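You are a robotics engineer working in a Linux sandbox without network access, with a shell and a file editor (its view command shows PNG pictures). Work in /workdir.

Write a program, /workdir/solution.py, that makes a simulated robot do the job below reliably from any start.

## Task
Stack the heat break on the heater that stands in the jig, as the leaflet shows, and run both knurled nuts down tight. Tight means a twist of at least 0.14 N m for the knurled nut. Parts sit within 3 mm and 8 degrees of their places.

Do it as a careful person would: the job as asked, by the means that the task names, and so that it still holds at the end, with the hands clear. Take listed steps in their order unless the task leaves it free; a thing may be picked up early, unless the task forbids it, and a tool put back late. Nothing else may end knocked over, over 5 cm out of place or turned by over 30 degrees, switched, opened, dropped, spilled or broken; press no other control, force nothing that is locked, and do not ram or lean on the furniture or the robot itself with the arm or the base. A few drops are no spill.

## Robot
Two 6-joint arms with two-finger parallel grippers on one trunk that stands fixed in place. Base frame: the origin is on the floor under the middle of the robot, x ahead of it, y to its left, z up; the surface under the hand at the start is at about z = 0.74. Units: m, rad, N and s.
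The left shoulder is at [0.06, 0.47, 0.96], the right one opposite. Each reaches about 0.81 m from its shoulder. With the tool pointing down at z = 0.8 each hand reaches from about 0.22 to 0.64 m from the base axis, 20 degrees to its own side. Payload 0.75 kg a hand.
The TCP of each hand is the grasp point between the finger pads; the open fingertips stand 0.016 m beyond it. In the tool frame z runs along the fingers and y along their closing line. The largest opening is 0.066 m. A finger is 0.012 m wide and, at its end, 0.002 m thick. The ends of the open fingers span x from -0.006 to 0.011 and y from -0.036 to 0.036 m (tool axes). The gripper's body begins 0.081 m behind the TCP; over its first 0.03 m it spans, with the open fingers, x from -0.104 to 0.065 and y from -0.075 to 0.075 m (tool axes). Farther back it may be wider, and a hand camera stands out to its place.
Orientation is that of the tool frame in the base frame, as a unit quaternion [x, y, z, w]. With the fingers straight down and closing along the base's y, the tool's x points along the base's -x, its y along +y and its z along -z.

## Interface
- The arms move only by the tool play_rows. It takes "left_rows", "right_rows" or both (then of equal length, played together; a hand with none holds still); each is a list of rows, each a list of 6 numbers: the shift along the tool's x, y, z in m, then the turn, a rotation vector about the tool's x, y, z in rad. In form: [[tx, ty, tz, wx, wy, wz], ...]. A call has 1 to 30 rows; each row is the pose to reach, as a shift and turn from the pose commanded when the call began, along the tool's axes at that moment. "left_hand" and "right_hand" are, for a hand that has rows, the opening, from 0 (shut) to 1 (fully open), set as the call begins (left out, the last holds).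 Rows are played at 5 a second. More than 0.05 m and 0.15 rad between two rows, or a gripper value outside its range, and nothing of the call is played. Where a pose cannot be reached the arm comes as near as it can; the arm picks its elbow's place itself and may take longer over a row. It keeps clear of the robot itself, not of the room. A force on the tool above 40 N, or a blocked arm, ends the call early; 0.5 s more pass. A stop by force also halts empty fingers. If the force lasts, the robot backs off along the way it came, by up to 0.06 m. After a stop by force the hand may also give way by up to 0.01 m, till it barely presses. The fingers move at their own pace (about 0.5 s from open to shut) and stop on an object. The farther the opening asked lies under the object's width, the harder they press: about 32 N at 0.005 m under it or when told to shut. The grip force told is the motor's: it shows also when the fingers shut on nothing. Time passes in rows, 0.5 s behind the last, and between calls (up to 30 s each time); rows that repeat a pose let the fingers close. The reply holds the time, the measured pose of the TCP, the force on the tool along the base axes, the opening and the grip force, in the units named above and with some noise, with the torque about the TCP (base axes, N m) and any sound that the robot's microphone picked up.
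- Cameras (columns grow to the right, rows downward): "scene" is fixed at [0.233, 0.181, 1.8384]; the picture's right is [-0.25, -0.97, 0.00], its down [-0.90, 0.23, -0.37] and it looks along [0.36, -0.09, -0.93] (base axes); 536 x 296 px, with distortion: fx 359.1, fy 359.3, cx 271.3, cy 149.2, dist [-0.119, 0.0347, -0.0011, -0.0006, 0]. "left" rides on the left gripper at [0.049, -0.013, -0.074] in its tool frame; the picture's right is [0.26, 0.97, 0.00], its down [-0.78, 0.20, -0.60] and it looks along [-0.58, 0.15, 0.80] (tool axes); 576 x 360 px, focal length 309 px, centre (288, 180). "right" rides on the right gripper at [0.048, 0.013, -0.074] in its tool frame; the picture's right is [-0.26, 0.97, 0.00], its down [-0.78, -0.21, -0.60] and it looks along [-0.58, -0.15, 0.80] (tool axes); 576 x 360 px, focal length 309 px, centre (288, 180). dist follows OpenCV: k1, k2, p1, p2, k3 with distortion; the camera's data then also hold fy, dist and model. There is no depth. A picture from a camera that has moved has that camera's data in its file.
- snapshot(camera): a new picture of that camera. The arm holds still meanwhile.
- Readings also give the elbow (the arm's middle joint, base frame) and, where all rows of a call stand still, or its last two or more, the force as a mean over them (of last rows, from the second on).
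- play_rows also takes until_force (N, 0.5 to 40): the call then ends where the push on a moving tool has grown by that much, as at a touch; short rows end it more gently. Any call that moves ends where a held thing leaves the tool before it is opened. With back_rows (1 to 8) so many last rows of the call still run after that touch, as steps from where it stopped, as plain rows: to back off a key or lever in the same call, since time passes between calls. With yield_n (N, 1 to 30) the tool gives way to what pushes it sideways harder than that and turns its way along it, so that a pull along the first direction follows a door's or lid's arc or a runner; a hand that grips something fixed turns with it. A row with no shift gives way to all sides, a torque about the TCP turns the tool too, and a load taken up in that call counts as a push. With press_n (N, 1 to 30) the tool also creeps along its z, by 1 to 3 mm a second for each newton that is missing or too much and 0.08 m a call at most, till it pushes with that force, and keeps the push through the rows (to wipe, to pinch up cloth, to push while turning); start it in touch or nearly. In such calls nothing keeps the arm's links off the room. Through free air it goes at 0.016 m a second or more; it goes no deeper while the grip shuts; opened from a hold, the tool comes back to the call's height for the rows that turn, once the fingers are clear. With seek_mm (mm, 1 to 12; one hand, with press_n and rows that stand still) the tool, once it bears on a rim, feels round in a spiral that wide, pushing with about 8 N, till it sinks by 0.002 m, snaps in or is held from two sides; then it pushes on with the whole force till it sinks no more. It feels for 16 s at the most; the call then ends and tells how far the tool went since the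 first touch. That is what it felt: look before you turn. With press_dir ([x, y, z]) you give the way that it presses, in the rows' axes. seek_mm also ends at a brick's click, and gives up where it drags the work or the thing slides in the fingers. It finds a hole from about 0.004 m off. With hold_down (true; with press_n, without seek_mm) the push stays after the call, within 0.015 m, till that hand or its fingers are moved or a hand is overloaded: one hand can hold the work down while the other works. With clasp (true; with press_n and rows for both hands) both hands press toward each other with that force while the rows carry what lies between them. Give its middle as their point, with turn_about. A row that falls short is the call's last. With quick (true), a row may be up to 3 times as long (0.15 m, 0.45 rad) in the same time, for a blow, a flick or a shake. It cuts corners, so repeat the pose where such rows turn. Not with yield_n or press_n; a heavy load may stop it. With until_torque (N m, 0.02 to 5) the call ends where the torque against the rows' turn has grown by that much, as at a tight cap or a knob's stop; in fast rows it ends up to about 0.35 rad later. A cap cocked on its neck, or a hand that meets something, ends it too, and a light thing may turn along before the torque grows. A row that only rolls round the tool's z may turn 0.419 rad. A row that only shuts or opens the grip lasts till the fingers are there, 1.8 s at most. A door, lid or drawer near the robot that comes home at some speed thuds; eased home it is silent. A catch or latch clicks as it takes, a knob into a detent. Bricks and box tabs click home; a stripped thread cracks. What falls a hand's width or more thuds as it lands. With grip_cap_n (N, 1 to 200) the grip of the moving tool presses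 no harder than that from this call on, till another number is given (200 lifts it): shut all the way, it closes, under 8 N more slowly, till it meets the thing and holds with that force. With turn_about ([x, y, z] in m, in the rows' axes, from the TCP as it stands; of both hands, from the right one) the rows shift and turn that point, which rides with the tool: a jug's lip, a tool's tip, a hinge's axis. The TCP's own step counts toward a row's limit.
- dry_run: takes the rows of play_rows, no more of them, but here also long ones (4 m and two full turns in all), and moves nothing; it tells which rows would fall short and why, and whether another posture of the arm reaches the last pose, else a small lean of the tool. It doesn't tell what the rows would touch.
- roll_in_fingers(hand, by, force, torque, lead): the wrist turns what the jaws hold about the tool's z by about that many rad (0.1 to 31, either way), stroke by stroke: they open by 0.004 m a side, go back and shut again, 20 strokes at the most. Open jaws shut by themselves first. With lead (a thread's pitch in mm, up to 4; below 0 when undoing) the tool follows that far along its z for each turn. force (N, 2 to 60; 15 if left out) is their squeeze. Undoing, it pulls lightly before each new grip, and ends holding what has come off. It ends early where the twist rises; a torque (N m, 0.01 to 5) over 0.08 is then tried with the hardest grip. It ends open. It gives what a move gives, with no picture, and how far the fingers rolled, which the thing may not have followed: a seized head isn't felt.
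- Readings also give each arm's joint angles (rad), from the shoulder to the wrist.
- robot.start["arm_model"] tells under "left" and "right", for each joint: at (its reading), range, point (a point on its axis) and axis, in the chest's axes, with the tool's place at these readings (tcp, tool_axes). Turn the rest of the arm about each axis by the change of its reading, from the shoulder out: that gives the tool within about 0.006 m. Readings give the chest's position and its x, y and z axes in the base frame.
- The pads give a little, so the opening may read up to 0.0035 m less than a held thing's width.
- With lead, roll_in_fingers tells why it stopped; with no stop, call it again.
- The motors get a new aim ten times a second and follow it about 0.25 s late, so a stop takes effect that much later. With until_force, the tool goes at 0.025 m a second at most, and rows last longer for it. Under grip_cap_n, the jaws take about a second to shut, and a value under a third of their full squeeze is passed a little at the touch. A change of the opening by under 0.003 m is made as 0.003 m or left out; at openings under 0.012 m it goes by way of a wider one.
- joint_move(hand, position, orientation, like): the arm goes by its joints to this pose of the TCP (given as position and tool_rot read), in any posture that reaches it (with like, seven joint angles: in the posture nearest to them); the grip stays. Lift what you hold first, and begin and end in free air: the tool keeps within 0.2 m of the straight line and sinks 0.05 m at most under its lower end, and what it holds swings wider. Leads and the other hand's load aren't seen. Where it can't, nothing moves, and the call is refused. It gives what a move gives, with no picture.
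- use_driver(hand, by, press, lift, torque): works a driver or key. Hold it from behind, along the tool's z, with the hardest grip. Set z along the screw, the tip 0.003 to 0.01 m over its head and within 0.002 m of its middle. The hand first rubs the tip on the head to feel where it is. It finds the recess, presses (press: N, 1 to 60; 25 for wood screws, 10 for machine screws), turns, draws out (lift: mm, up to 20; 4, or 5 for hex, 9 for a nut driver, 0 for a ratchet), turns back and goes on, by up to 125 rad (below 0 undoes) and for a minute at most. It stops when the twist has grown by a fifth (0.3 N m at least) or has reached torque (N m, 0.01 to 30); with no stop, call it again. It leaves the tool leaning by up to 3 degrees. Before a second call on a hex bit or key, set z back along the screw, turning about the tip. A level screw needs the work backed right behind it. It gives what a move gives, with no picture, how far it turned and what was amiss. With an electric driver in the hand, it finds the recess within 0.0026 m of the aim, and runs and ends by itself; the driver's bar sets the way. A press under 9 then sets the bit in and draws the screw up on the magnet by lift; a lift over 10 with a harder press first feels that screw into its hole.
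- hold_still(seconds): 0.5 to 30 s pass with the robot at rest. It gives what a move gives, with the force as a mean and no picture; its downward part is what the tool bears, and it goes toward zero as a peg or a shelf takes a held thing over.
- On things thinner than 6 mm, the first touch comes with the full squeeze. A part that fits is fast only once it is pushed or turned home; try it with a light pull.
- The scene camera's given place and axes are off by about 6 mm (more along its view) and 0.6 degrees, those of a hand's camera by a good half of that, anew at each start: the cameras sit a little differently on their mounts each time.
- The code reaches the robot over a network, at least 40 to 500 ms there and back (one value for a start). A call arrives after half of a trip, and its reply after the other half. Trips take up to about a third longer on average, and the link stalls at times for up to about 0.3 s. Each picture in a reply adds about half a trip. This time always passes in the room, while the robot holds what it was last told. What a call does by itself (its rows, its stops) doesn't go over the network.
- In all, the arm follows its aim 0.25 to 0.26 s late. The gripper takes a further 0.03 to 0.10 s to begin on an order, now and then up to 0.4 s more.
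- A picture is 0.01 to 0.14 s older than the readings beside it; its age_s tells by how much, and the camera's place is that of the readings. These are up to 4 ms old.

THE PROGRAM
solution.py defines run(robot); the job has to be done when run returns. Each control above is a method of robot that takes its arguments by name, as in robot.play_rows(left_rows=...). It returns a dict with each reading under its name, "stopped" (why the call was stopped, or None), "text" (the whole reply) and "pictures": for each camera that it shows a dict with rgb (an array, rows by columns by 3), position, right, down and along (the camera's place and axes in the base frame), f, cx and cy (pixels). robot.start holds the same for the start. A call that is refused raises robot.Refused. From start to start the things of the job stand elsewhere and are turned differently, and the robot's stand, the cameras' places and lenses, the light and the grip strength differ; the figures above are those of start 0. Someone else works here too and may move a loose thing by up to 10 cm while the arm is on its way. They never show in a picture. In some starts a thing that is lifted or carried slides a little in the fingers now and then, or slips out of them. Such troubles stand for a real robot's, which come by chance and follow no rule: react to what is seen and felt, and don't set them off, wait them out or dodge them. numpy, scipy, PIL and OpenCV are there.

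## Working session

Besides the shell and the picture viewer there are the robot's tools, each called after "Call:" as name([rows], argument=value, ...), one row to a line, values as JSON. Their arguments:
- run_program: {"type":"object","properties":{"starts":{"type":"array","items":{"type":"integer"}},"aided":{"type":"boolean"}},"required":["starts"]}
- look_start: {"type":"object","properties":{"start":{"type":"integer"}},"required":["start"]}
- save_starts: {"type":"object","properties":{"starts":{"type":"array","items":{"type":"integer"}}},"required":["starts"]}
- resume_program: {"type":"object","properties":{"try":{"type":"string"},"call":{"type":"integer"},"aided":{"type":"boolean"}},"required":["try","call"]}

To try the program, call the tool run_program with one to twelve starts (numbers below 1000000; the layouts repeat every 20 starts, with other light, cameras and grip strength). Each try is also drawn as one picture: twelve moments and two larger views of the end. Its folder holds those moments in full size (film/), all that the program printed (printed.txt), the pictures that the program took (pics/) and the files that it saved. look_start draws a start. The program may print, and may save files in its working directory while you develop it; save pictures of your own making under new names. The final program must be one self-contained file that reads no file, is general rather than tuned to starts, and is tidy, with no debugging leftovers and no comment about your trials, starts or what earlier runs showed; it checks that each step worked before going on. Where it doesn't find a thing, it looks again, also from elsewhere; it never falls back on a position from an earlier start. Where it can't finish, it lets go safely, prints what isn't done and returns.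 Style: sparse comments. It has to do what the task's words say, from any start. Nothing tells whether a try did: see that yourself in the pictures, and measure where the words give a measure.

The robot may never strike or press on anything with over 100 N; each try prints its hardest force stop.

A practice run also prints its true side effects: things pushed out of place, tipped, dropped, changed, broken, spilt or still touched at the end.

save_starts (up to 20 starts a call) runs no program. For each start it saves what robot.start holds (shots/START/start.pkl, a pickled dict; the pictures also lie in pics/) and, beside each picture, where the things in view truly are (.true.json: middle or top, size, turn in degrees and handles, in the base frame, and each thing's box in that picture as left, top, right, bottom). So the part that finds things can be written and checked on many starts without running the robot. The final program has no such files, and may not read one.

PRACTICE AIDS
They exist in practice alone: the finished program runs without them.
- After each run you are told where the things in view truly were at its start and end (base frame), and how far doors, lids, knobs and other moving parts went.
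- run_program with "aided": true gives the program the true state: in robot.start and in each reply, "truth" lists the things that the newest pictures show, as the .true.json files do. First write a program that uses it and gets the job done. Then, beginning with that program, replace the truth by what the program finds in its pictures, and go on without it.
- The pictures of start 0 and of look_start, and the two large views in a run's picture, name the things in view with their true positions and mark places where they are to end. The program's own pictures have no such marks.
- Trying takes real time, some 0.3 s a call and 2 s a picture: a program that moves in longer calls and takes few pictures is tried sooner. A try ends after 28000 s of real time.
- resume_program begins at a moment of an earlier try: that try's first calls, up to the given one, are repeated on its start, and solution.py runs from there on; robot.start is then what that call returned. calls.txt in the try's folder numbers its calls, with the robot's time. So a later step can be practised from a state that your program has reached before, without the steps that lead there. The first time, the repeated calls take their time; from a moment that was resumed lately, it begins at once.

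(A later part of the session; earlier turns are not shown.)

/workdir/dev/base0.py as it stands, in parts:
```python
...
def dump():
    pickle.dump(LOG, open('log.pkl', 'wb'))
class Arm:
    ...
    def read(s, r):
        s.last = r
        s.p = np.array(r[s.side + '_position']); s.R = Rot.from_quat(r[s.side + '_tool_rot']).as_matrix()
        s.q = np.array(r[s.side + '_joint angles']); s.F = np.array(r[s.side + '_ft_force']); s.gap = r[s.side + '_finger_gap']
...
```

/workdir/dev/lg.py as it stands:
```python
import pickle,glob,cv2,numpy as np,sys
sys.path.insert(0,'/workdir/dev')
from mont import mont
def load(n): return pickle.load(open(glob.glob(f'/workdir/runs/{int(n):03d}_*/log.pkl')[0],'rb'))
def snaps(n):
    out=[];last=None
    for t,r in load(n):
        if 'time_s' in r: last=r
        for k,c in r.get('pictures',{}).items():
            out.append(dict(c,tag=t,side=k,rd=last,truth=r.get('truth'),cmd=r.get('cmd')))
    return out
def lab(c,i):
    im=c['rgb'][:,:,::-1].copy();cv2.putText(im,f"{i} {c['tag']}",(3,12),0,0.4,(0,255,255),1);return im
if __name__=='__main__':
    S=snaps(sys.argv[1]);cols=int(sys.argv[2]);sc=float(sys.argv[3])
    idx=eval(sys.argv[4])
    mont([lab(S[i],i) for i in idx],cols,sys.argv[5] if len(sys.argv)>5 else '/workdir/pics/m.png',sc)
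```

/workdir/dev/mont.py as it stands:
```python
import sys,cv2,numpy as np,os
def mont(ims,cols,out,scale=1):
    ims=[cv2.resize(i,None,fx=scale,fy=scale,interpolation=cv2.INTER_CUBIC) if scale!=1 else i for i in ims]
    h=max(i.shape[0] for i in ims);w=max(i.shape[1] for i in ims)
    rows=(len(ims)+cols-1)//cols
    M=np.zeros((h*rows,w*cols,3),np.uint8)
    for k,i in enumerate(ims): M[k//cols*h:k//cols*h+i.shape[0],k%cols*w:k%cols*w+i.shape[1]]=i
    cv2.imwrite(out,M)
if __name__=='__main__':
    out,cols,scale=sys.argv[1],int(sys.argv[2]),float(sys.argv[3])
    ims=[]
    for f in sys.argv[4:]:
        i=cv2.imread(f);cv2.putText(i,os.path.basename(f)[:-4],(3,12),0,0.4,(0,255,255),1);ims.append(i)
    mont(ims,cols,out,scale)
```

```bash
cd /workdir && head -42 runs/005_start4/printed.txt | sed 's/  */ /g'
```

```text
arrive 4.9 err [-0.2 3.8 -0.6] pos [-0.2 3.8 -0.6] dq [-5. -1. -3. 4. 23. -2.] q [0.764 0.742 0.89 0.003 0.744 0. ] F [-5.4 7. -1.7]
still 6.7 err [-0.1 3.8 -0.7] pos [-0.1 3.8 -0.7] dq [-5. -1. -5. 4. 23. -2.] q [0.764 0.742 0.888 0.003 0.744 0. ] F [-7.1 6.1 -0.9]
still 8.5 err [-0.1 3.8 -0.7] pos [-0.1 3.8 -0.7] dq [-5. -1. -5. 4. 23. -2.] q [0.764 0.742 0.888 0.003 0.744 0. ] F [-5.5 7. -0.7]
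still 10.4 err [-0.1 3.8 -0.7] pos [-0.1 3.8 -0.7] dq [-5. -1. -5. 4. 23. -2.] q [0.764 0.742 0.888 0.003 0.744 0. ] F [-5.7 6.9 -0.5]
still 12.2 err [-0.1 3.8 -0.7] pos [-0.1 3.8 -0.7] dq [-5. -1. -5. 4. 23. -2.] q [0.764 0.742 0.888 0.003 0.744 0. ] F [-5.8 7.2 -1.1]
zero 13.2 err [-0.1 3.8 -0.7] pos [-0.1 3.8 -0.7] dq [-5. -1. -5. 4. 23. -2.] q [0.764 0.742 0.888 0.003 0.744 0. ] F [-6.3 6.9 -0.5]
zero 14.2 err [-0.1 3.8 -0.7] pos [-0.1 3.8 -0.7] dq [-5. -1. -5. 4. 23. -2.] q [0.764 0.742 0.888 0.003 0.744 0. ] F [-6.2 6.2 -1.1]
zero 15.2 err [-0.1 3.8 -0.7] pos [-0.1 3.8 -0.7] dq [-5. -1. -5. 4. 23. -2.] q [0.764 0.742 0.888 0.003 0.744 0. ] F [-6. 5.9 -0.6]
zero 16.2 err [-0.1 3.8 -0.7] pos [-0.1 3.8 -0.7] dq [-5. -1. -5. 4. 23. -2.] q [0.764 0.742 0.888 0.003 0.744 0. ] F [-5.7 6.2 -0.7]
zero 17.2 err [-0.1 3.8 -0.7] pos [-0.1 3.8 -0.7] dq [-5. -1. -5. 4. 23. -2.] q [0.764 0.742 0.888 0.003 0.744 0. ] F [-5.8 6.9 -1.2]
zero 18.2 err [-0.1 3.8 -0.7] pos [-0.1 3.8 -0.7] dq [-5. -1. -5. 4. 23. -2.] q [0.764 0.742 0.888 0.003 0.744 0. ] F [-4.9 5.8 -0.1]
zero15 22.2 err [-0.1 3.8 -0.7] pos [-0.1 3.8 -0.7] dq [-5. -1. -5. 4. 23. -2.] q [0.764 0.742 0.888 0.003 0.744 0. ] F [-6.6 5.5 0.3]
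zero15 26.3 err [-0.1 3.8 -0.7] pos [-0.1 3.8 -0.7] dq [-5. -1. -5. 4. 23. -2.] q [0.764 0.742 0.888 0.003 0.744 0. ] F [-6.8 6.1 0.3]
+-0 27.3 err [ 0.7 3.3 -0.4] pos [ 1.7 2.3 -0.4] dq [-5. 0. -4. 4. 17. 0.] q [0.764 0.75 0.876 0.003 0.744 0.002] F [-6.6 6.7 -1.6]
+-0 28.3 err [1.1 3. 0. ] pos [3.1 1. 0. ] dq [-5. -0. -6. 3. 17. 1.] q [0.764 0.757 0.86 0.002 0.75 0.003] F [-6.6 6.4 -0.7]
+-0 29.3 err [ 0.8 3.4 -0.7] pos [ 3.8 0.4 -0.7] dq [-5. 1. -6. 3. 18. 1.] q [0.764 0.766 0.846 0.002 0.757 0.003] F [-6.8 7.8 -0.1]
+-0 30.3 err [ 1.6 2.8 -0.9] pos [ 5.6 -1.2 -0.9] dq [ -5. 5. -11. 3. 19. 1.] q [0.764 0.777 0.827 0.002 0.764 0.003] F [-6.3 6.6 -1.1]
+-0 31.3 err [ 1.1 2.9 -1.3] pos [ 6.1 -2.1 -1.3] dq [-5. 4. -7. 4. 16. 1.] q [0.764 0.784 0.817 0.002 0.768 0.003] F [-6.8 7.2 -1.9]
+-0 32.3 err [ 1.2 3. -1.5] pos [ 7.2 -3. -1.5] dq [-5. 4. -8. 4. 16. 1.] q [0.764 0.792 0.801 0.002 0.775 0.003] F [-6.9 7.5 -2.8]
-+0 33.4 err [ 2.4 1.7 -1.1] pos [ 7.4 -3.3 -1.1] dq [ -5. 12. -23. 4. 21. 1.] q [0.764 0.792 0.801 0.002 0.773 0.003] F [ 2.2 -2.3 2.5]
-+0 34.4 err [ 2.7 1.2 -6.4] pos [ 6.7 -2.8 -6.4] dq [ -5. 20. -23. 3. 19. 1.] q [0.764 0.792 0.815 0.002 0.764 0.003] F [ 4.1 -4.7 0. ]
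-+0 35.4 err [ 3.1 1. -10.4] pos [ 6.1 -2. -10.4] dq [ -5. 27. -26. 3. 22. 1.] q [0.764 0.792 0.826 0.002 0.761 0.003] F [ 5.6 -5.9 0.7]
-+0 36.5 err [ 2.8 1.1 -15.6] pos [ 4.8 -0.9 -15.6] dq [ -5. 34. -25. 3. 21. 1.] q [0.764 0.791 0.841 0.002 0.754 0.003] F [ 8.5 -7.7 0.3]
-+0 37.5 err [ 3.3 0.8 -14.8] pos [ 4.3 -0.2 -14.8] dq [ -5. 34. -28. 3. 22. 1.] q [0.764 0.784 0.852 0.002 0.749 0.003] F [ 8.5 -7.7 0.8]
-+0 38.5 err [ 3.3 0.9 -14.8] pos [ 3.3 0.9 -14.8] dq [ -5. 34. -26. 3. 21. 1.] q [0.764 0.777 0.867 0.002 0.742 0.003] F [ 8.3 -7.7 0.9]
++0 39.5 err [ 2. -0.1 -14.9] pos [ 3. 0.9 -14.9] dq [ -3. 32. -24. 2. 21. 2.] q [0.764 0.775 0.869 0.003 0.742 0. ] F [ 7.8 -8.1 0.2]
++0 40.5 err [ 0.3 -0.8 -14.7] pos [ 2.3 1.2 -14.7] dq [ -0. 30. -19. -1. 19. 4.] q [ 0.764 0.773 0.873 0.003 0.74 -0.002] F [ 7.7 -8.1 0.8]
++0 41.5 err [ -1.5 -2. -15.1] pos [ 1.5 1. -15.1] dq [ 3. 28. -14. 2. 16. 1.] q [ 0.764 0.771 0.878 0.009 0.737 -0.009] F [ 8.2 -7.5 1. ]
++0 42.5 err [ -2.7 -3.3 -15.1] pos [ 1.3 0.7 -15.1] dq [ 5. 28. -14. 2. 17. 2.] q [ 0.764 0.771 0.878 0.012 0.738 -0.012] F [ 3.4 -3.8 -1.1]
++0 43.5 err [ -3.2 -3.7 -15.1] pos [ 1.8 1.3 -15.1] dq [ 7. 27. -13. 3. 17. 1.] q [ 0.763 0.771 0.878 0.016 0.738 -0.017] F [ 2.7 -3.5 -2.5]
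++0 44.5 err [ -4. -4.2 -15.1] pos [ 2. 1.8 -15.1] dq [ 9. 27. -13. 1. 16. 3.] q [ 0.763 0.771 0.878 0.016 0.738 -0.019] F [-0.9 -0.2 -1.7]
--0 45.5 err [ -2.9 -3. -15.1] pos [ 2.1 2. -15.1] dq [ 5. 27. -13. 3. 17. -1.] q [ 0.761 0.771 0.878 0.016 0.738 -0.019] F [ 1.9 -1.9 -1.4]
--0 46.6 err [ -1.8 -2. -15. ] pos [ 2.2 2. -15. ] dq [ 2. 28. -14. 6. 19. -5.] q [ 0.761 0.771 0.878 0.016 0.74 -0.019] F [-1.9 1.9 -1.4]
--0 47.6 err [ -0.6 -0.7 -15. ] pos [ 2.4 2.3 -15. ] dq [ -0. 28. -14. 7. 19. -9.] q [ 0.761 0.771 0.878 0.014 0.74 -0.019] F [-0.3 1.4 -1.9]
--0 48.7 err [ 0.6 0.3 -15.3] pos [ 2.6 2.3 -15.3] dq [ -3. 28. -14. 8. 19. -10.] q [ 0.761 0.771 0.878 0.012 0.74 -0.016] F [ 0.9 0.9 -1.7]
--0 49.7 err [ 1.9 1.7 -15.3] pos [ 2.9 2.7 -15.3] dq [ -6. 28. -15. 6. 19. -8.] q [ 0.761 0.771 0.878 0.007 0.74 -0.01 ] F [ 2.5 -2.4 -1.2]
--0 50.7 err [ 2.6 2.3 -15.3] pos [ 2.6 2.3 -15.3] dq [ -6. 28. -15. 6. 19. -11.] q [ 0.763 0.771 0.878 0.005 0.74 -0.009] F [ 4.1 -2.8 -1. ]
00- 51.7 err [ 2.5 1.2 -13.9] pos [ 2.5 1.2 -15.3] dq [ -5. 28. -17. 4. 17. -7.] q [ 0.764 0.771 0.88 0.003 0.733 -0.005] F [ 7.3 -5.7 -0.2]
00- 52.7 err [ 2.7 1. -12.3] pos [ 2.7 1. -15.1] dq [ -5. 27. -21. 4. 19. -7.] q [ 0.764 0.771 0.88 0.003 0.731 -0.005] F [ 7.5 -6.1 0.4]
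00- 53.7 err [ 2.9 0.8 -10.7] pos [ 2.9 0.8 -14.9] dq [ -5. 27. -23. 4. 20. -7.] q [ 0.764 0.771 0.881 0.003 0.728 -0.005] F [ 6.1 -5.1 0.4]
00- 54.7 err [ 3. 1. -9.4] pos [ 3. 1. -15.] dq [ -5. 26. -27. 4. 23. -7.] q [ 0.764 0.771 0.881 0.003 0.726 -0.005] F [ 6.8 -5.3 0.7]
00- 55.7 err [ 3.1 0.9 -8.1] pos [ 3.1 0.9 -15.2] dq [ -5. 26. -29. 4. 24. -7.] q [ 0.764 0.771 0.883 0.003 0.723 -0.005] F [ 6.4 -4.7 0.4]
```

```bash
cd /workdir && cat > dev/t.py <<'E'
from lg import *
S=snaps(4)
def crop(i,x,y,w,h,sc,rot=False):
    im=S[i]['rgb'][y:y+h,x:x+w,::-1]
    if rot: im=im[::-1,::-1]
    return cv2.resize(im,None,fx=sc,fy=sc,interpolation=cv2.INTER_CUBIC)
mont([crop(8,180,110,168,160,3.4,True),crop(5,235,0,170,100,3.4,True),crop(2,180,85,260,250,2.2,True),lab(S[28],28),lab(S[49],49),lab(S[48],48)],3,'pics/m.png')
E
python3 dev/t.py
```

```text
(no output)
```

View /workdir/pics/m.png

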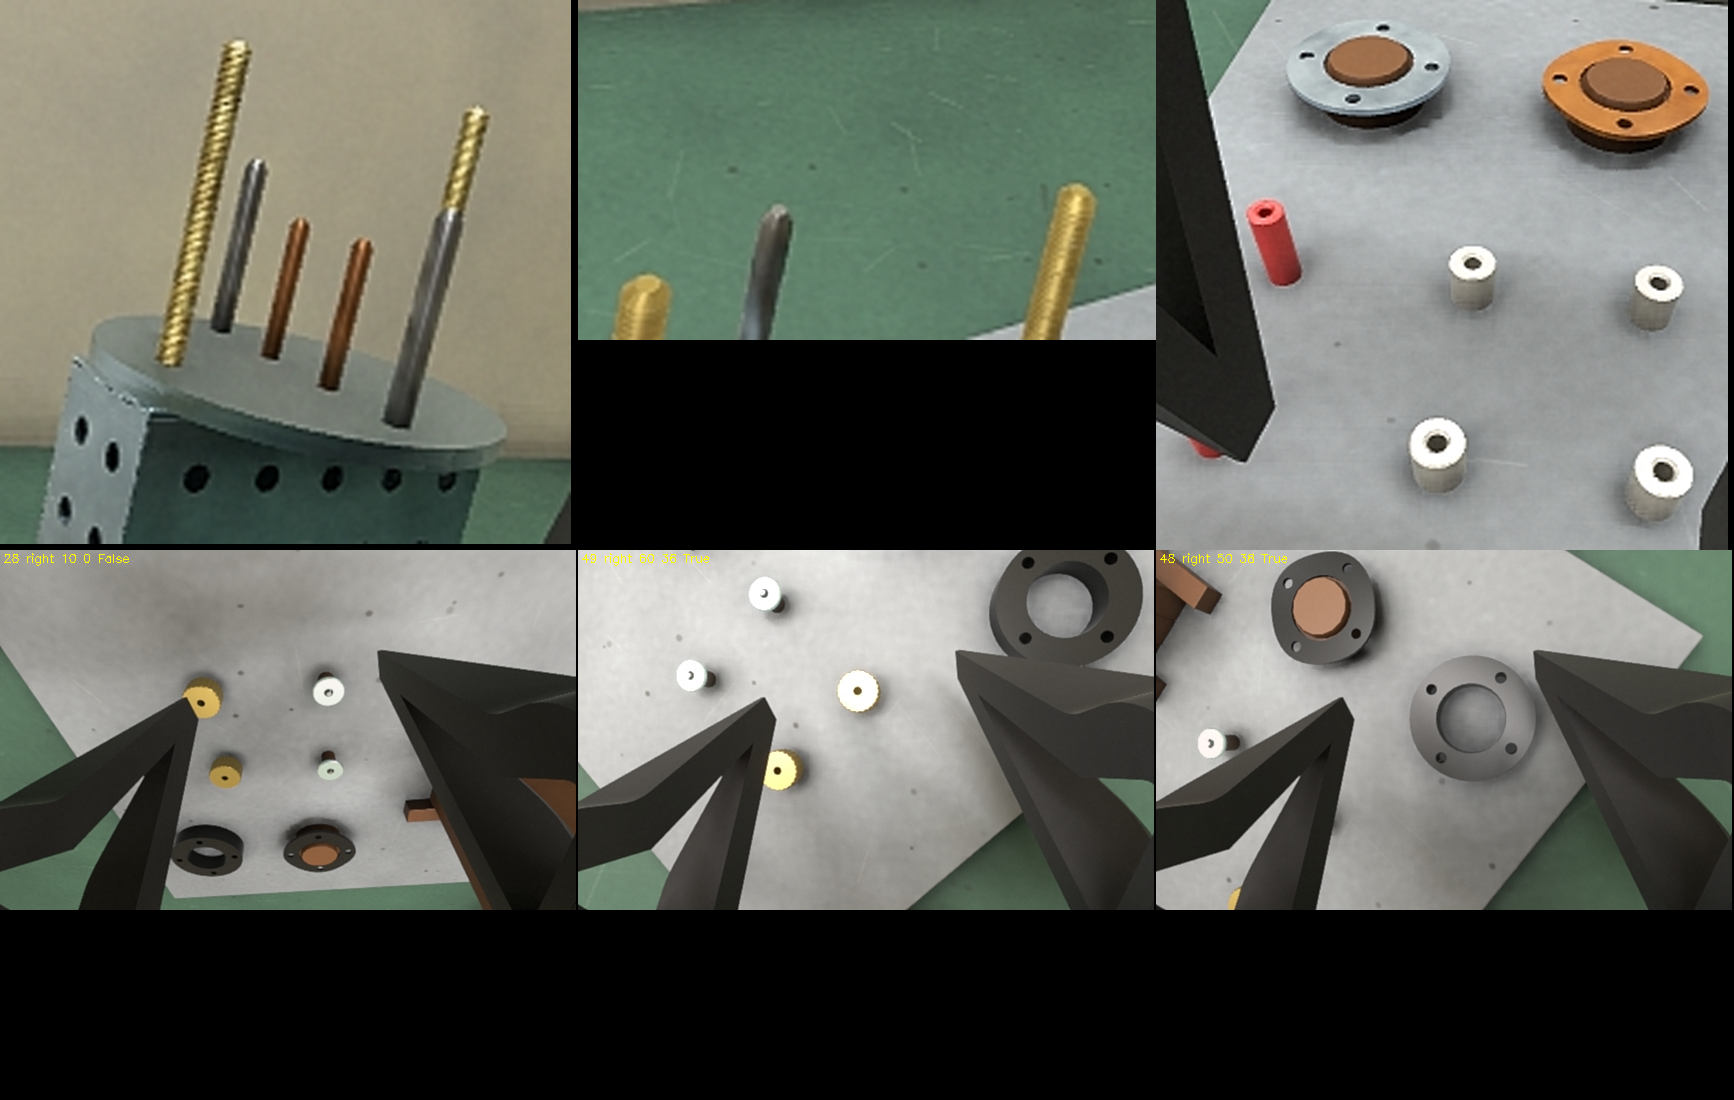

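```bash
cd /workdir
mkdir -p src && cat > src/a_head.py <<'E'
"""Stack the heat break on the heater in the jig and run both knurled nuts down tight.

The heater is only within reach of a tilted hand, so every part is taken and set with the tool tilted.
Parts and cameras are located by fitting edge models to the pictures; the idle hand's camera watches from the side.
"""
import cv2
import numpy as np
from scipy.spatial import ConvexHull
from scipy.spatial.transform import Rotation

MM = 0.001
DEG = np.pi / 180
UP = np.array([0.0, 0.0, 1.0])


def rot(vector):
    return Rotation.from_rotvec(vector).as_matrix()


def rotvec(matrix):
    return Rotation.from_matrix(matrix).as_rotvec()


def unit(v):
    return v / np.maximum(np.linalg.norm(v, axis=-1, keepdims=True), 1e-12)


def level(angle):
    return np.array([np.cos(angle), np.sin(angle), 0.0])


def bearing(v):
    return float(np.arctan2(v[1], v[0]))


def wrap(angle, period=2 * np.pi):
    return (angle + period / 2) % period - period / 2


def flat(v):
    return float(np.hypot(v[0], v[1]))


class Pose:
    def __init__(self, p=(0, 0, 0), R=None):
        self.p = np.array(p, float)
        self.R = np.eye(3) if R is None else R

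    def __matmul__(self, other):
        return Pose(self.p + self.R @ other.p, self.R @ other.R)

    def __call__(self, points):
        return np.asarray(points) @ self.R.T + self.p

    def __add__(self, twist):
        return Pose(self.p + twist[:3], rot(twist[3:]) @ self.R if len(twist) == 6 else self.R)

    def __sub__(self, other):
        return np.r_[self.p - other.p, rotvec(self.R @ other.R.T)]

    def inv(self):
        return Pose(-self.R.T @ self.p, self.R.T)

    @property
    def yaw(self):
        return float(np.arctan2(self.R[1, 0] - self.R[0, 1], self.R[0, 0] + self.R[1, 1]))

    @property
    def lean(self):
        return float(np.arccos(np.clip(self.R[2, 2], -1, 1)))


def upright(p, yaw=0.0):
    return Pose(p, rot(UP * yaw))


E
cat > src/b_solids.py <<'E'
# ---------------------------------------------------------------- solids and their edges

def circle(centre, radius, z, spacing, squareness=0.0):
    n = int(np.clip(2 * np.pi * radius / spacing, 8, 120))
    a = (np.arange(n) + 0.5) * 2 * np.pi / n

    def at(a):
        r = radius - squareness * np.sin(2 * a) ** 2
        return np.c_[centre[0] + r * np.cos(a), centre[1] + r * np.sin(a), np.full(n, z)]
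    return at(a), unit(at(a + 1e-3) - at(a - 1e-3))


def segment(a, b, spacing):
    n = int(np.clip(np.linalg.norm(b - a) / spacing, 1, 40))
    return a + np.outer((np.arange(n) + 0.5) / n, b - a), np.tile(unit(b - a), (n, 1))


class Tube:
    """An upright cylinder (mm), optionally bored, tapered at the top or flattened between its four holes."""

    def __init__(self, r, z0, z1, bore=0.0, at=(0, 0), taper=(0, 0), squareness=0.0, holes=0.0):
        self.r, self.z0, self.z1, self.bore = r * MM, z0 * MM, z1 * MM, bore * MM
        self.at, self.taper = np.array(at) * MM, np.array(taper) * MM
        self.squareness, self.holes = squareness * MM, holes * MM

    def edges(self, eye, spacing):
        r_top, shoulder = self.r - self.taper[0], self.z1 - self.taper[1]
        out = [circle(self.at, r_top, self.z1, spacing, self.squareness),
               circle(self.at, self.r, self.z0, spacing, self.squareness)]
        if self.bore:
            out += [circle(self.at, self.bore, z, spacing) for z in (self.z0, self.z1)]
        if self.holes:
            face = self.z1 if eye[2] > self.z0 else self.z0
            out += [circle(STUD_CIRCLE * MM * level(k * np.pi / 2), self.holes, face, spacing / 2) for k in range(4)]
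        away = eye[:2] - self.at
        if flat(away) > 1.05 * self.r and self.z1 - self.z0 > 4 * MM:
            axis = np.r_[self.at, 0]
            for side in (-1, 1):
                e = level(bearing(away) + side * np.arccos(self.r / flat(away)))
                knee = axis + self.r * e + shoulder * UP
                out.append(segment(axis + self.r * e + self.z0 * UP, knee, spacing))
                if self.taper[1]:
                    out.append(segment(knee, axis + r_top * e + self.z1 * UP, spacing))
        return out

    def hides(self, points, eye):
        skin = 0.12 * MM
        o, d = points[:, :2] - self.at, eye - points
        dz = np.where(np.abs(d[:, 2]) < 1e-9, 1e-9, d[:, 2])
        ta, tb = (self.z0 + skin - points[:, 2]) / dz, (self.z1 - self.taper[1] * 0.7 - skin - points[:, 2]) / dz
        a = np.maximum((d[:, :2] ** 2).sum(1), 1e-12)
        mid = -(o * d[:, :2]).sum(1) / a
        miss = (o ** 2).sum(1) - a * mid ** 2

        def half_chord(r):
            return np.sqrt(np.maximum(r * r - miss, 0) / a)
        outer = half_chord(self.r - self.squareness / 2 - skin)
        lo = np.maximum(np.maximum(np.minimum(ta, tb), mid - outer), 0)
        hi = np.minimum(np.minimum(np.maximum(ta, tb), mid + outer), 1)
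        inner = half_chord(self.bore + skin if self.bore else 0.0)
        return (hi > lo) & ((lo < mid - inner) | (hi > mid + inner))


class Hull:
    """A convex solid (mm) that only hides things."""

    def __init__(self, corners):
        self.corners = np.array(corners, float) * MM
        self.planes = np.unique(ConvexHull(self.corners).equations.round(8), axis=0)

    def edges(self, eye, spacing):
        return []

    def hides(self, points, eye):
        height = points @ self.planes[:, :3].T + self.planes[:, 3] + 0.12 * MM
        climb = (eye - points) @ self.planes[:, :3].T
        climb[np.abs(climb) < 1e-12] = 1e-12
        t = -height / climb
        return np.where(climb > 0, t, 1).min(1, initial=1) > np.where(climb < 0, t, 0).max(1, initial=0)


class Box(Hull):
    def __init__(self, xs, ys, zs, drawn=True):
        super().__init__([(x, y, z) for x in xs for y in ys for z in zs])
        self.drawn = drawn

    def edges(self, eye, spacing):
        c = self.corners
        return [segment(c[i], c[i | bit], 2 * spacing)
                for i in range(8) for bit in (1, 2, 4) if self.drawn and not i & bit]


class Body:
    def __init__(self, solids, pose):
        self.solids, self.pose = solids, pose

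    def edges(self, eye, spacing):
        local = self.pose.inv()(eye)
        found = [e for solid in self.solids for e in solid.edges(local, spacing)]
        return np.vstack([e[0] for e in found]), np.vstack([e[1] for e in found])

    def hides(self, points, eye):
        back = self.pose.inv()
        points, eye = back(points), back(eye)
        return np.any([solid.hides(points, eye) for solid in self.solids], axis=0)


E
cat > dev/v0.py <<'E'
class View:
    def __init__(self, picture, pose=None):
        self.rgb = np.asarray(picture['rgb'], np.float32)
        r, g, b = cv2.split(self.rgb)
        self.tones = cv2.merge([0.3 * r + 0.55 * g + 0.15 * b, 0.9 * (r - g), 0.9 * ((r + g) / 2 - b)])
        self.f, self.centre = picture['f'], np.array([picture['cx'], picture['cy']]) - 0.5
        self.size = np.array(self.rgb.shape[1::-1])
        axes = np.array([picture['right'], picture['down'], picture['along']]).T
        self.told = Pose(picture['position'], rot(rotvec(axes)))
        self.pose = pose or self.told
    def project(self, points):
        c = self.pose.inv()(points)
        return self.f * c[..., :2] / np.maximum(c[..., 2:], 1e-4) + self.centre
    def ray(self,uv):
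        return unit(np.r_[(np.array(uv)-self.centre)/self.f,1]@self.pose.R.T)
    def inside(self, uv, margin=3):
        return np.all((uv > margin) & (uv < self.size - 1 - margin), axis=-1)
    def sample(self, image, uv):
        uv = uv.astype(np.float32)
        return cv2.remap(image, uv[..., 0], uv[..., 1], cv2.INTER_LINEAR, borderMode=cv2.BORDER_REPLICATE)
    def crossings(self, uv, normal, reach):
        s = np.arange(-reach - 1.25, reach + 1.3, 0.5)
        along = normal[:, ::-1] * [1, -1]
        line = uv[:, None] + s[:, None] * normal[:, None]
        profile = np.mean([self.sample(self.tones, line + k * along[:, None]) for k in (-1.2, 0, 1.2)], axis=0)
        step = np.linalg.norm(profile[:, 3:] - profile[:, :-3], axis=2)
        a, b, c = step[:, :-2], step[:, 1:-1], step[:, 2:]
        peak = (b > a) & (b >= c) & (b > 4)
        offset = s[1:-4] + 0.75 + 0.25 * (c - a) / np.maximum(2 * b - a - c, 1e-6) * peak
        strength = peak * b / (b + 15) * np.minimum(1, 1.5 * b / np.maximum(cv2.dilate(b, np.ones((1, 11))), 1e-6)) ** 2
        return offset, strength
def outline(view, body, others, px=3):
    eye = view.pose.p
    X, T = body.edges(eye, px * np.linalg.norm(eye - body.pose.p) / view.f)
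    W = body.pose(X); uv = view.project(W)
    ok = view.inside(uv)
    for o in others:
        i = np.flatnonzero(ok)
        if len(i): ok[i] = ~o.hides(W[i], eye)
    if getattr(view,'mask',None) is not None:
        i = np.flatnonzero(ok); ok[i] = ~view.mask[uv[i,1].round().astype(int), uv[i,0].round().astype(int)]
    return X[ok], T[ok], ok
def proj(view, body, X, T):
    uv = view.project(body.pose(X))
    t = unit(view.project(body.pose(X + 1e-5 * T)) - uv)
    return uv, t[:, ::-1] * [1, -1]
def draw(view, bodies, sc=2, others=None):
    im = cv2.resize(view.rgb[:, :, ::-1].astype(np.uint8), None, fx=sc, fy=sc, interpolation=cv2.INTER_CUBIC)
    for b in bodies:
        X, T, _ = outline(view, b, bodies if others is None else others)
        for u in (view.project(b.pose(X)) + 0.5) * sc - 0.5:
            cv2.circle(im, (int(round(u[0])), int(round(u[1]))), 0 if sc<3 else 1, (255, 0, 255), -1)
    return im
E
cat > dev/geo.py <<'E'
import sys; sys.path.insert(0,'dev')
from lg import *
for f in ('src/a_head.py','src/b_solids.py','dev/v0.py'): exec(open(f).read())
np.set_printoptions(precision=2, suppress=True, linewidth=200)
G=dict(sc=22.5,zp=896,L=50,S=34,T=25,tx=7.5,rl=2,rs=2,rt=1.5,pr=31,pt=2.5,tl=1,tlh=1.5,ts=1,tsh=2.5,tt=.7,tth=1.5,
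 R=28.5,Rb=15.5,hole=2.6,sq=2.5,sq2=2.5,spr=6,sph=14,spb=2.7,slr=5,slh=25,slb=2.2,wr=8,wb=2.3,nr=10,nh=13,n0=3,nb=2,ch=12,
 jx0=-12,jx1=32,jy=42,jz=106,boss=14,bz=17,ped=21,rt0=2,hx=0,hy=0)
def world(G):
    global STUD_CIRCLE
    g=type('g',(),G); STUD_CIRCLE=g.sc
    heater=Body([Tube(g.pr,-g.pt,0)]+[Tube(g.rl,0,g.L,at=(0,s*g.sc),taper=(g.tl,g.tlh)) for s in (1,-1)]+[Tube(g.rs,0,g.S,at=(s*g.sc,0),taper=(g.ts,g.tsh)) for s in (1,-1)]+[Tube(g.rt,0,g.T,at=(s*g.tx,0),taper=(g.tt,g.tth)) for s in (1,-1)]+[Box((-18,18),(-31,31),(-40,-2.5),False)],Pose([.554+g.hx*MM,-.008+g.hy*MM,g.zp*MM]))
    board=Body([Box((-165,165),(-280,280),(-10,0)),Box((g.jx0,g.jx1),(-g.jy,g.jy),(0,g.jz))]+[t for y in (130,220,-130) for t in (Tube(g.ped,0,12,at=(75,y)),Tube(g.boss,12,g.bz,at=(75,y)))],Pose([.544,-.008,.75]))
    B=[heater,board]
    P=lambda x,y,z=0:Pose(board.pose.p+np.array([x,y,z])*MM)
    B+=[Body([Tube(g.R,0,g.rt0,g.Rb,squareness=q,holes=g.hole)],P(75,y,12)) for y,q in ((130,g.sq),(220,0),(-130,g.sq2))]
    B+=[Body([Tube(g.R,0,g.ch,g.Rb,holes=g.hole)],P(75,-220))]
    for x in (-15,-70):
        B+=[Body([Tube(g.spr,0,g.sph,g.spb)],P(x,y)) for y in (120,170)]
        B+=[Body([Tube(g.slr,0,g.slh,g.slb)],P(x,225)),Body([Tube(g.wr,0,2,g.wb)],P(x,-120,12)),Body([Tube(g.nr,g.n0,g.nh,g.nb)],P(x,-185))]
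    return B
def fmask(v,side,ref={}):
    m=np.zeros((360,576),np.uint8)
    polys=[[(0,68),(198,66),(198,106),(62,360),(0,360)],[(398,119),(382,148),(428,360),(576,360),(576,218)]]
    for p in polys:
        p=np.array(p)
        if side=='right': p=np.c_[575-p[:,0]-5,p[:,1]+25]
        cv2.fillPoly(m,[p],1)
    return cv2.dilate(m,np.ones((15,15)))>0
def coarse(v,B,W=45):
    U=[proj(v,b,*outline(v,b,B,5)[:2]) for b in B]
    uv=np.vstack([u[0] for u in U]);n=np.vstack([u[1] for u in U])
    t=cv2.GaussianBlur(v.tones,(0,0),1.5);gx=cv2.Sobel(t,-1,1,0)/8;gy=cv2.Sobel(t,-1,0,1)/8
    Tn=cv2.merge([(gx*gx).sum(2),(gx*gy).sum(2),(gy*gy).sum(2)]);Tn[v.mask]=0
    tr=Tn[...,0]+Tn[...,2]+4
    O=cv2.GaussianBlur(cv2.merge([(Tn[...,0]-Tn[...,2])/tr,2*Tn[...,1]/tr]),(0,0),1)
    sh=np.array([(a,b) for a in range(-W,W+1,2) for b in range(-W,W+1,2)])
    best=(-1e9,)
    for a in np.arange(-4,4.1,1)*DEG:
        Rm=np.array([[np.cos(a),-np.sin(a)],[np.sin(a),np.cos(a)]])
        u=(uv-v.centre)@Rm.T+v.centre
        s=(v.sample(O,u[None]+sh[:,None])*np.c_[n[:,0]**2-n[:,1]**2,2*n[:,0]*n[:,1]]).sum((1,2))
        k=s.argmax()
        if s[k]>best[0]: best=(s[k],a,sh[k])
    _,a,d=best
    v.pose=Pose(v.pose.p,v.pose.R@rot([d[1]/v.f,-d[0]/v.f,-a]))
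def refine(v,B,sig=(6,4,3,2,1.5,1,.7,.7)):
    p0=v.pose
    for s in sig:
        O=[(b,)+outline(v,b,B)[:2] for b in B]
        Wd=np.vstack([b.pose(X) for b,X,T in O]);U=[proj(v,*o) for o in O]
        uv=np.vstack([u[0] for u in U]);n=np.vstack([u[1] for u in U])
        off,st=v.crossings(uv,n,2.5*s+1)
        for it in range(3):
            cur=((v.project(Wd)-uv)*n).sum(1)
            w=st*np.exp(-.5*((off-cur[:,None])/s)**2);k=w.argmax(1);i=np.arange(len(k))
            r=off[i,k]-cur;w=w[i,k]
            J=np.zeros((len(r),6));P=v.pose
            for j in range(6):
                v.pose=P+np.eye(6)[j]*1e-6;J[:,j]=(((v.project(Wd)-uv)*n).sum(1)-cur)/1e-6
            pr=np.diag(1/np.array([.005]*3+[.05]*3)**2)*s*s*5
            v.pose=P+np.linalg.solve(J.T@(J*w[:,None])+pr,J.T@(w*r)-pr@(P-p0))
    return (w>.15).mean(),np.sqrt((w*r*r).sum()/w.sum())
if __name__=='__main__':
    S=snaps(4);B=world(G);V={}
    for i,c in enumerate(S):
        if c['rd'][c['side']+'_finger_gap']<.06: continue
        v=View(c);v.mask=fmask(v,c['side'])
        try:
            coarse(v,B);q=refine(v,B)
        except Exception as e: print(i,'fail');continue
        d=v.pose-v.told
        print(i,c['tag'],np.array(q),d[:3]/MM,d[3:]/DEG);V[i]=v
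    pickle.dump({i:(v.pose.p,v.pose.R) for i,v in V.items()},open('dev/poses4.pkl','wb'))
    mont([draw(V[i],B,1.5) for i in (7,8,18,33)],2,'pics/m.png')
E
python3 dev/geo.py
```

```text
0 left 40 10 False [0.82 0.42] [ 1.66 -3.53  2.38] [-1.66 -0.23  2.14]
1 left 20 0 False [0.92 0.43] [ 3.44 -3.88  1.83] [-1.02 -0.46  2.47]
2 left 10 0 False [0.87 0.44] [ 4.19 -3.19  1.93] [-0.83 -0.4   2.57]
3 left 40 10 False [0.8  0.43] [ 1.93 -3.54  2.28] [-1.64 -0.18  2.16]
4 left 44 40 False [0.82 0.33] [ 0.07 -2.65  2.86] [-2.26  0.08  1.59]
5 left 44 42 False [0.87 0.4 ] [ 0.33 -2.79  2.85] [-1.81 -0.6   0.74]
7 left 44 20 False [0.72 0.48] [-1.41 -2.01 -0.21] [-2.06 -0.65  1.98]
8 left 44 45 False [0.56 0.52] [ 0.27 -1.1   0.77] [-0.8 -0.1  1.5]
9 left 60 30 False [0.76 0.46] [-0.08 -2.22  2.12] [-1.99  0.06  2.17]
10 left 60 30 True [0.96 0.37] [1.52 3.1  1.67] [-0.64  1.36  2.22]
11 left 60 50 True [0.9  0.46] [-0.76  7.15 -2.39] [-1.63  1.51  1.55]
12 left 60 42 True [0.87 0.44] [-1.08  6.35 -0.54] [-1.42  1.4   1.72]
13 left 60 42 True [0.86 0.45] [-1.08  6.52 -0.8 ] [-1.44  1.42  1.74]
17 left 80 60 True [0.86 0.42] [ 1.7   9.27 -8.85] [-1.72  1.83  1.8 ]
18 left 60 70 True [0.78 0.42] [ 0.94  7.68 -3.97] [-0.99  2.01  1.74]
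19 left 60 42 True [0.89 0.44] [2.26 6.46 0.27] [-1.08  1.65  2.24]
20 left 55 38 True [0.9  0.46] [ 0.93  6.44 -0.26] [-0.96  1.38  2.32]
21 left 50 38 True [0.92 0.47] [ 0.25  4.17 -1.69] [-0.13  1.67  2.13]
22 left 50 38 True [0.85 0.43] [-2.13  8.49 -1.22] [-1.42  0.6   2.51]
23 left 60 36 True [0.88 0.51] [ 0.89  7.13 -0.33] [-0.37  1.42  2.59]
24 left 60 36 True [0.84 0.49] [ 0.3   4.33 -0.04] [0.49 1.13 2.58]
25 left 60 30 True [0.96 0.39] [1.24 3.09 1.73] [-0.62  1.31  2.2 ]
26 right 40 10 False [0.8  0.43] [-8.04  3.2   3.08] [ 0.46 -1.73 -1.29]
27 right 20 0 False [0.84 0.47] [-7.4   3.84  4.64] [ 0.69 -1.59 -0.8 ]
28 right 10 0 False [0.86 0.5 ] [-7.27  5.97  4.32] [ 0.66 -1.59 -0.8 ]
29 right 40 10 False [0.78 0.43] [-8.26  3.52  2.91] [ 0.41 -1.81 -1.26]
30 right 44 40 False [0.63 0.51] [-5.22  2.7   2.55] [ 0.88  0.85 -0.56]
31 right 44 42 False [0.65 0.45] [-5.46 -2.02  4.39] [ 1.03 -0.11  1.95]
33 right 44 20 False [0.66 0.52] [-8.65  2.39 -3.14] [ 0.33 -2.19 -0.45]
34 right 44 45 False [0.56 0.6 ] [-5.9  -2.05 -5.28] [ 2.17 -1.88  0.61]
35 right 60 30 False [0.73 0.47] [-5.99 -4.39 -9.77] [ 0.52 -2.37 -0.69]
36 right 60 30 True [0.93 0.38] [-0.14  0.39  7.9 ] [ 0.34 -1.65 -1.52]
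37 right 60 50 True [0.87 0.47] [-1.89 -1.73  7.75] [ 1.27 -1.14 -1.57]
38 right 60 42 True [0.89 0.49] [-1.09 -0.91  8.48] [ 1.26 -1.31 -1.51]
39 right 60 42 True [0.87 0.48] [-1.76 -3.04  2.23] [ 2.08 -1.34 -1.58]
43 right 80 60 True [0.83 0.48] [-0.7  -4.88 -3.37] [ 1.03 -0.29 -2.15]
44 right 60 70 True [0.83 0.45] [-3.91 -6.76 -4.95] [ 0.39  0.03 -1.82]
45 right 60 42 True [0.82 0.43] [-0.86 -1.61  7.93] [ 0.24 -1.22 -1.68]
46 right 55 38 True [0.85 0.5 ] [-0.7  -1.35  8.09] [ 0.09 -1.28 -1.39]
47 right 50 38 True [0.83 0.48] [1.3  1.75 6.14] [-0.71 -0.31 -1.3 ]
48 right 50 38 True [0.85 0.48] [-1.37 -1.76  7.17] [-0.51 -1.17 -1.57]
49 right 60 36 True [0.82 0.59] [ 0.33 -2.4   5.75] [-0.57 -0.63 -1.27]
50 right 60 36 True [0.81 0.5 ] [-1.58 -2.85  6.83] [ 0.48 -1.45 -1.46]
51 right 60 30 True [0.92 0.4 ] [-0.26  0.29  8.01] [ 0.31 -1.64 -1.51]
```

View /workdir/pics/m.png

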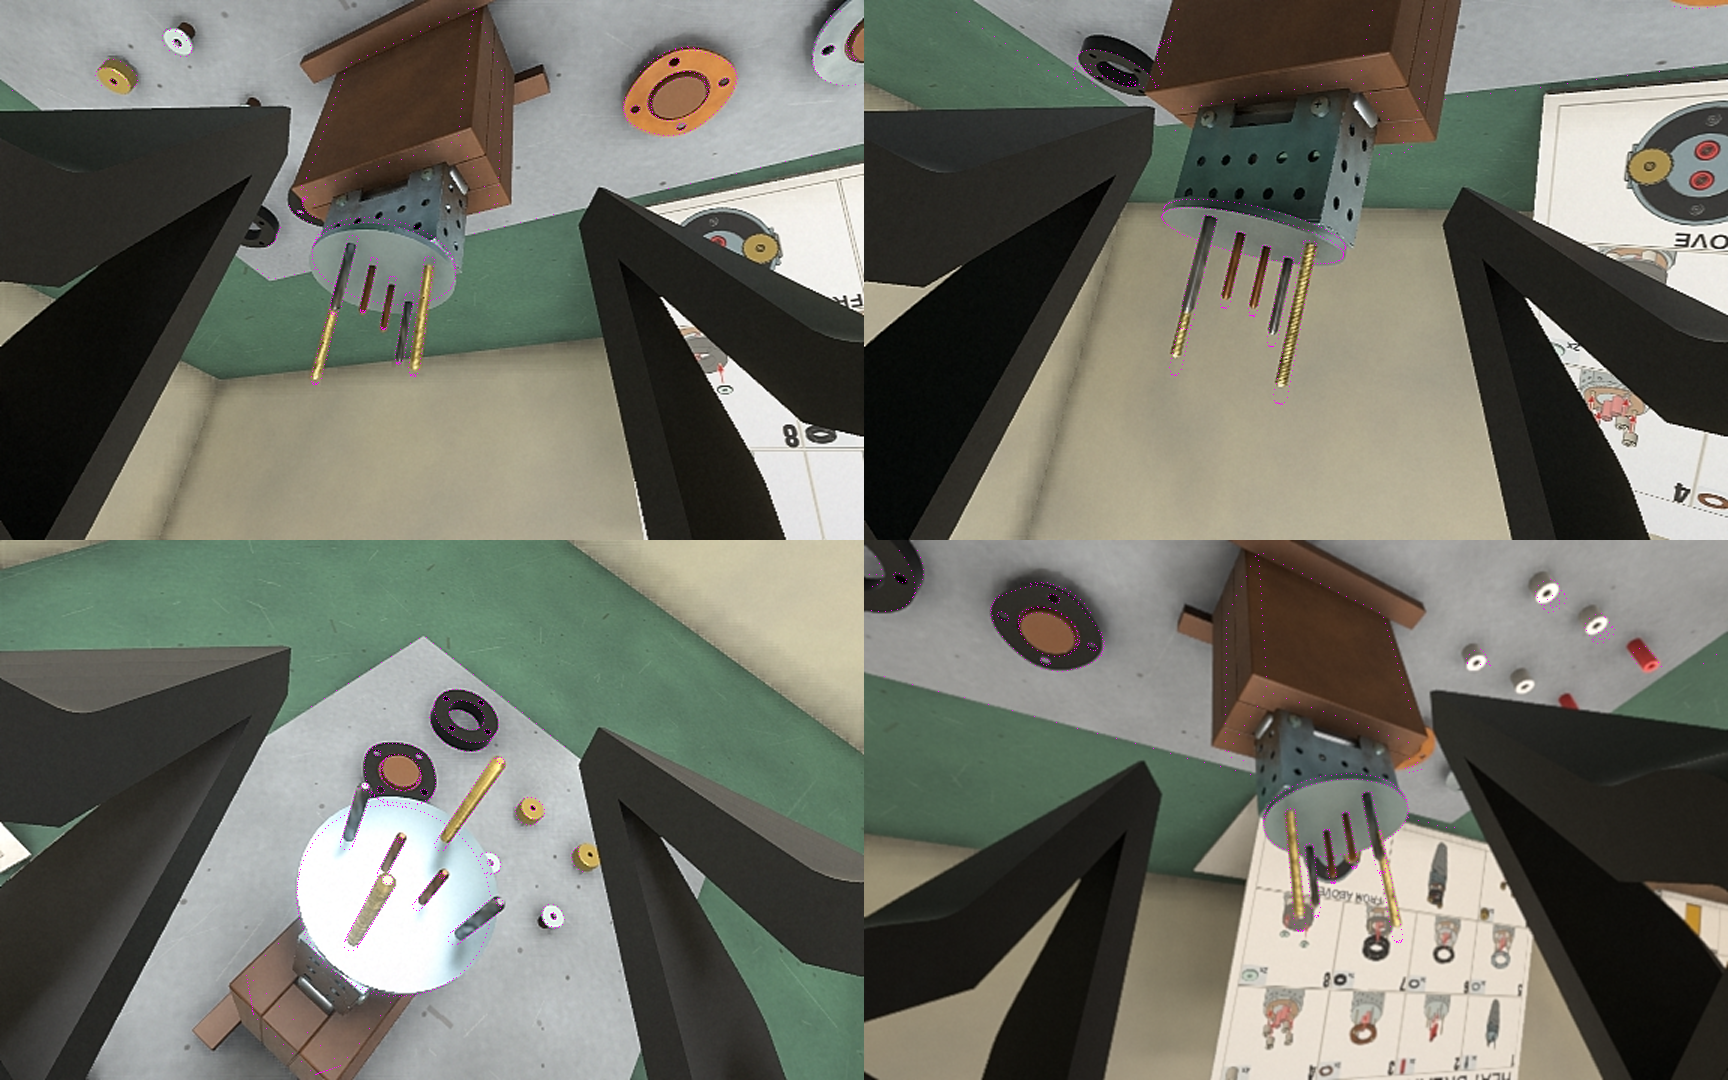

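```bash
cd /workdir && cat > dev/ba.py <<'E'
exec(open('dev/geo.py').read().split("if __name__")[0])
import json,os
def ba(V,G,keys,sig,world=world):
    for s in sig:
        B=world(G);nk=len(keys);H=np.eye(nk)*0.05*s*s;g=np.zeros(nk);tot=[]
        for i,v in V.items():
            B=world(G)
            tot.append(refine(v,B,(s,)))
            eye=v.pose.p
            sp=[3*np.linalg.norm(eye-b.pose.p)/v.f for b in B]
            O=[(b,)+outline(v,b,B) for b in B]
            Wd=np.vstack([b.pose(X) for b,X,T,ok in O]);U=[proj(v,*o[:3]) for o in O]
            uv=np.vstack([u[0] for u in U]);n=np.vstack([u[1] for u in U])
            off,st=v.crossings(uv,n,2.5*s+1)
            w=st*np.exp(-.5*(off/s)**2);k=w.argmax(1);ii=np.arange(len(k));r=off[ii,k];w=w[ii,k]
            J=np.zeros((len(r),6));P=v.pose
            for j in range(6):
                v.pose=P+np.eye(6)[j]*1e-6;J[:,j]=((v.project(Wd)-uv)*n).sum(1)/1e-6
            v.pose=P
            K=np.zeros((len(r),nk))
            sig0=[pickle.dumps([(q.__dict__) for q in b.solids]+[b.pose.p]) for b in B]
            for j,key in enumerate(keys):
                G2=dict(G);G2[key]+=1e-4;B2=world(G2)
                try: W2=np.vstack([b.pose(b.edges(eye,q)[0][o[3]]) if len(o[1]) and (key=='sc' or s0!=pickle.dumps([(q.__dict__) for q in b.solids]+[b.pose.p])) else o[0].pose(o[1]) for b,q,o,s0 in zip(B2,sp,O,sig0)])
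                except IndexError: continue
                K[:,j]=((v.project(W2)-uv)*n).sum(1)/1e-4
            K[np.abs(K)>50]=0
            A=J.T@(J*w[:,None])+np.eye(6)*1e2;C=J.T@(K*w[:,None])
            H+=K.T@(K*w[:,None])-C.T@np.linalg.solve(A,C);g+=K.T@(w*r)-C.T@np.linalg.solve(A,J.T@(w*r))
        d=np.linalg.solve(H,g)
        for k,x in zip(keys,d): G[k]+=x*1.3
        print(s,np.mean(tot,0),flush=True)
    print(' '.join('%s=%.2f'%(k,G[k]) for k in keys))
if __name__=='__main__':
    G.update(jx0=-17,jx1=37,jy=45,L=47,zp=899,S=32,T=23)
    S=snaps(4);B=world(G);V={}
    for i,c in enumerate(S):
        if c['rd'][c['side']+'_finger_gap']<.06 or i%26 in (3,10,25): continue
        v=View(c);v.mask=fmask(v,c['side']);coarse(v,B);refine(v,B,(6,4,3));V[i]=v
    keys=[k for k in G if k not in ('hx','hy')]
    ba(V,G,'sc zp L S T tx pr jx0 jx1 jy jz sq sq2 boss bz ped'.split(),(4,3,2.5,2,2))
    ba(V,G,keys,(1.5,1.5,1.2,1,1,.8,.8))
    json.dump(G,open('dev/G.json','w'))
    pickle.dump({i:(v.pose.p,v.pose.R) for i,v in V.items()},open('dev/poses4.pkl','wb'))
    B=world(G)
    mont([draw(V[7],B,3)[:800,500:1200],draw(V[8],B,3)[:850,500:1200],draw(V[28],B,3)[350:1050,480:1150]],3,'pics/m.png')
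E
time python3 dev/ba.py
```

```text
4 [0.99 1.08]
3 [0.99 0.86]
2.5 [0.99 0.74]
2 [0.99 0.65]
2 [0.99 0.64]
sc=22.53 zp=902.38 L=43.94 S=28.78 T=21.81 tx=7.53 pr=31.13 jx0=-13.84 jx1=33.51 jy=47.76 jz=105.93 sq=1.69 sq2=1.54 boss=13.59 bz=16.28 ped=18.59
1.5 [0.98 0.56]
1.5 [0.99 0.47]
1.2 [0.98 0.41]
1 [0.97 0.37]
1 [0.97 0.37]
0.8 [0.96 0.33]
0.8 [0.96 0.33]
sc=22.51 zp=902.21 L=43.79 S=28.60 T=21.75 tx=7.51 rl=1.86 rs=1.73 rt=1.31 pr=31.10 pt=2.96 tl=0.89 tlh=-0.11 ts=0.89 tsh=0.87 tt=0.64 tth=0.65 R=28.47 Rb=15.87 hole=2.43 sq=1.59 sq2=1.53 spr=6.11 sph=13.34 spb=2.11 slr=4.67 slh=24.33 slb=1.78 wr=7.70 wb=2.10 nr=9.47 nh=12.98 n0=3.35 nb=1.70 ch=12.01 jx0=-13.83 jx1=33.86 jy=47.68 jz=105.62 boss=13.45 bz=16.04 ped=19.07 rt0=1.78
real	1m24.663s
user	1m43.876s
sys	0m1.677s
```

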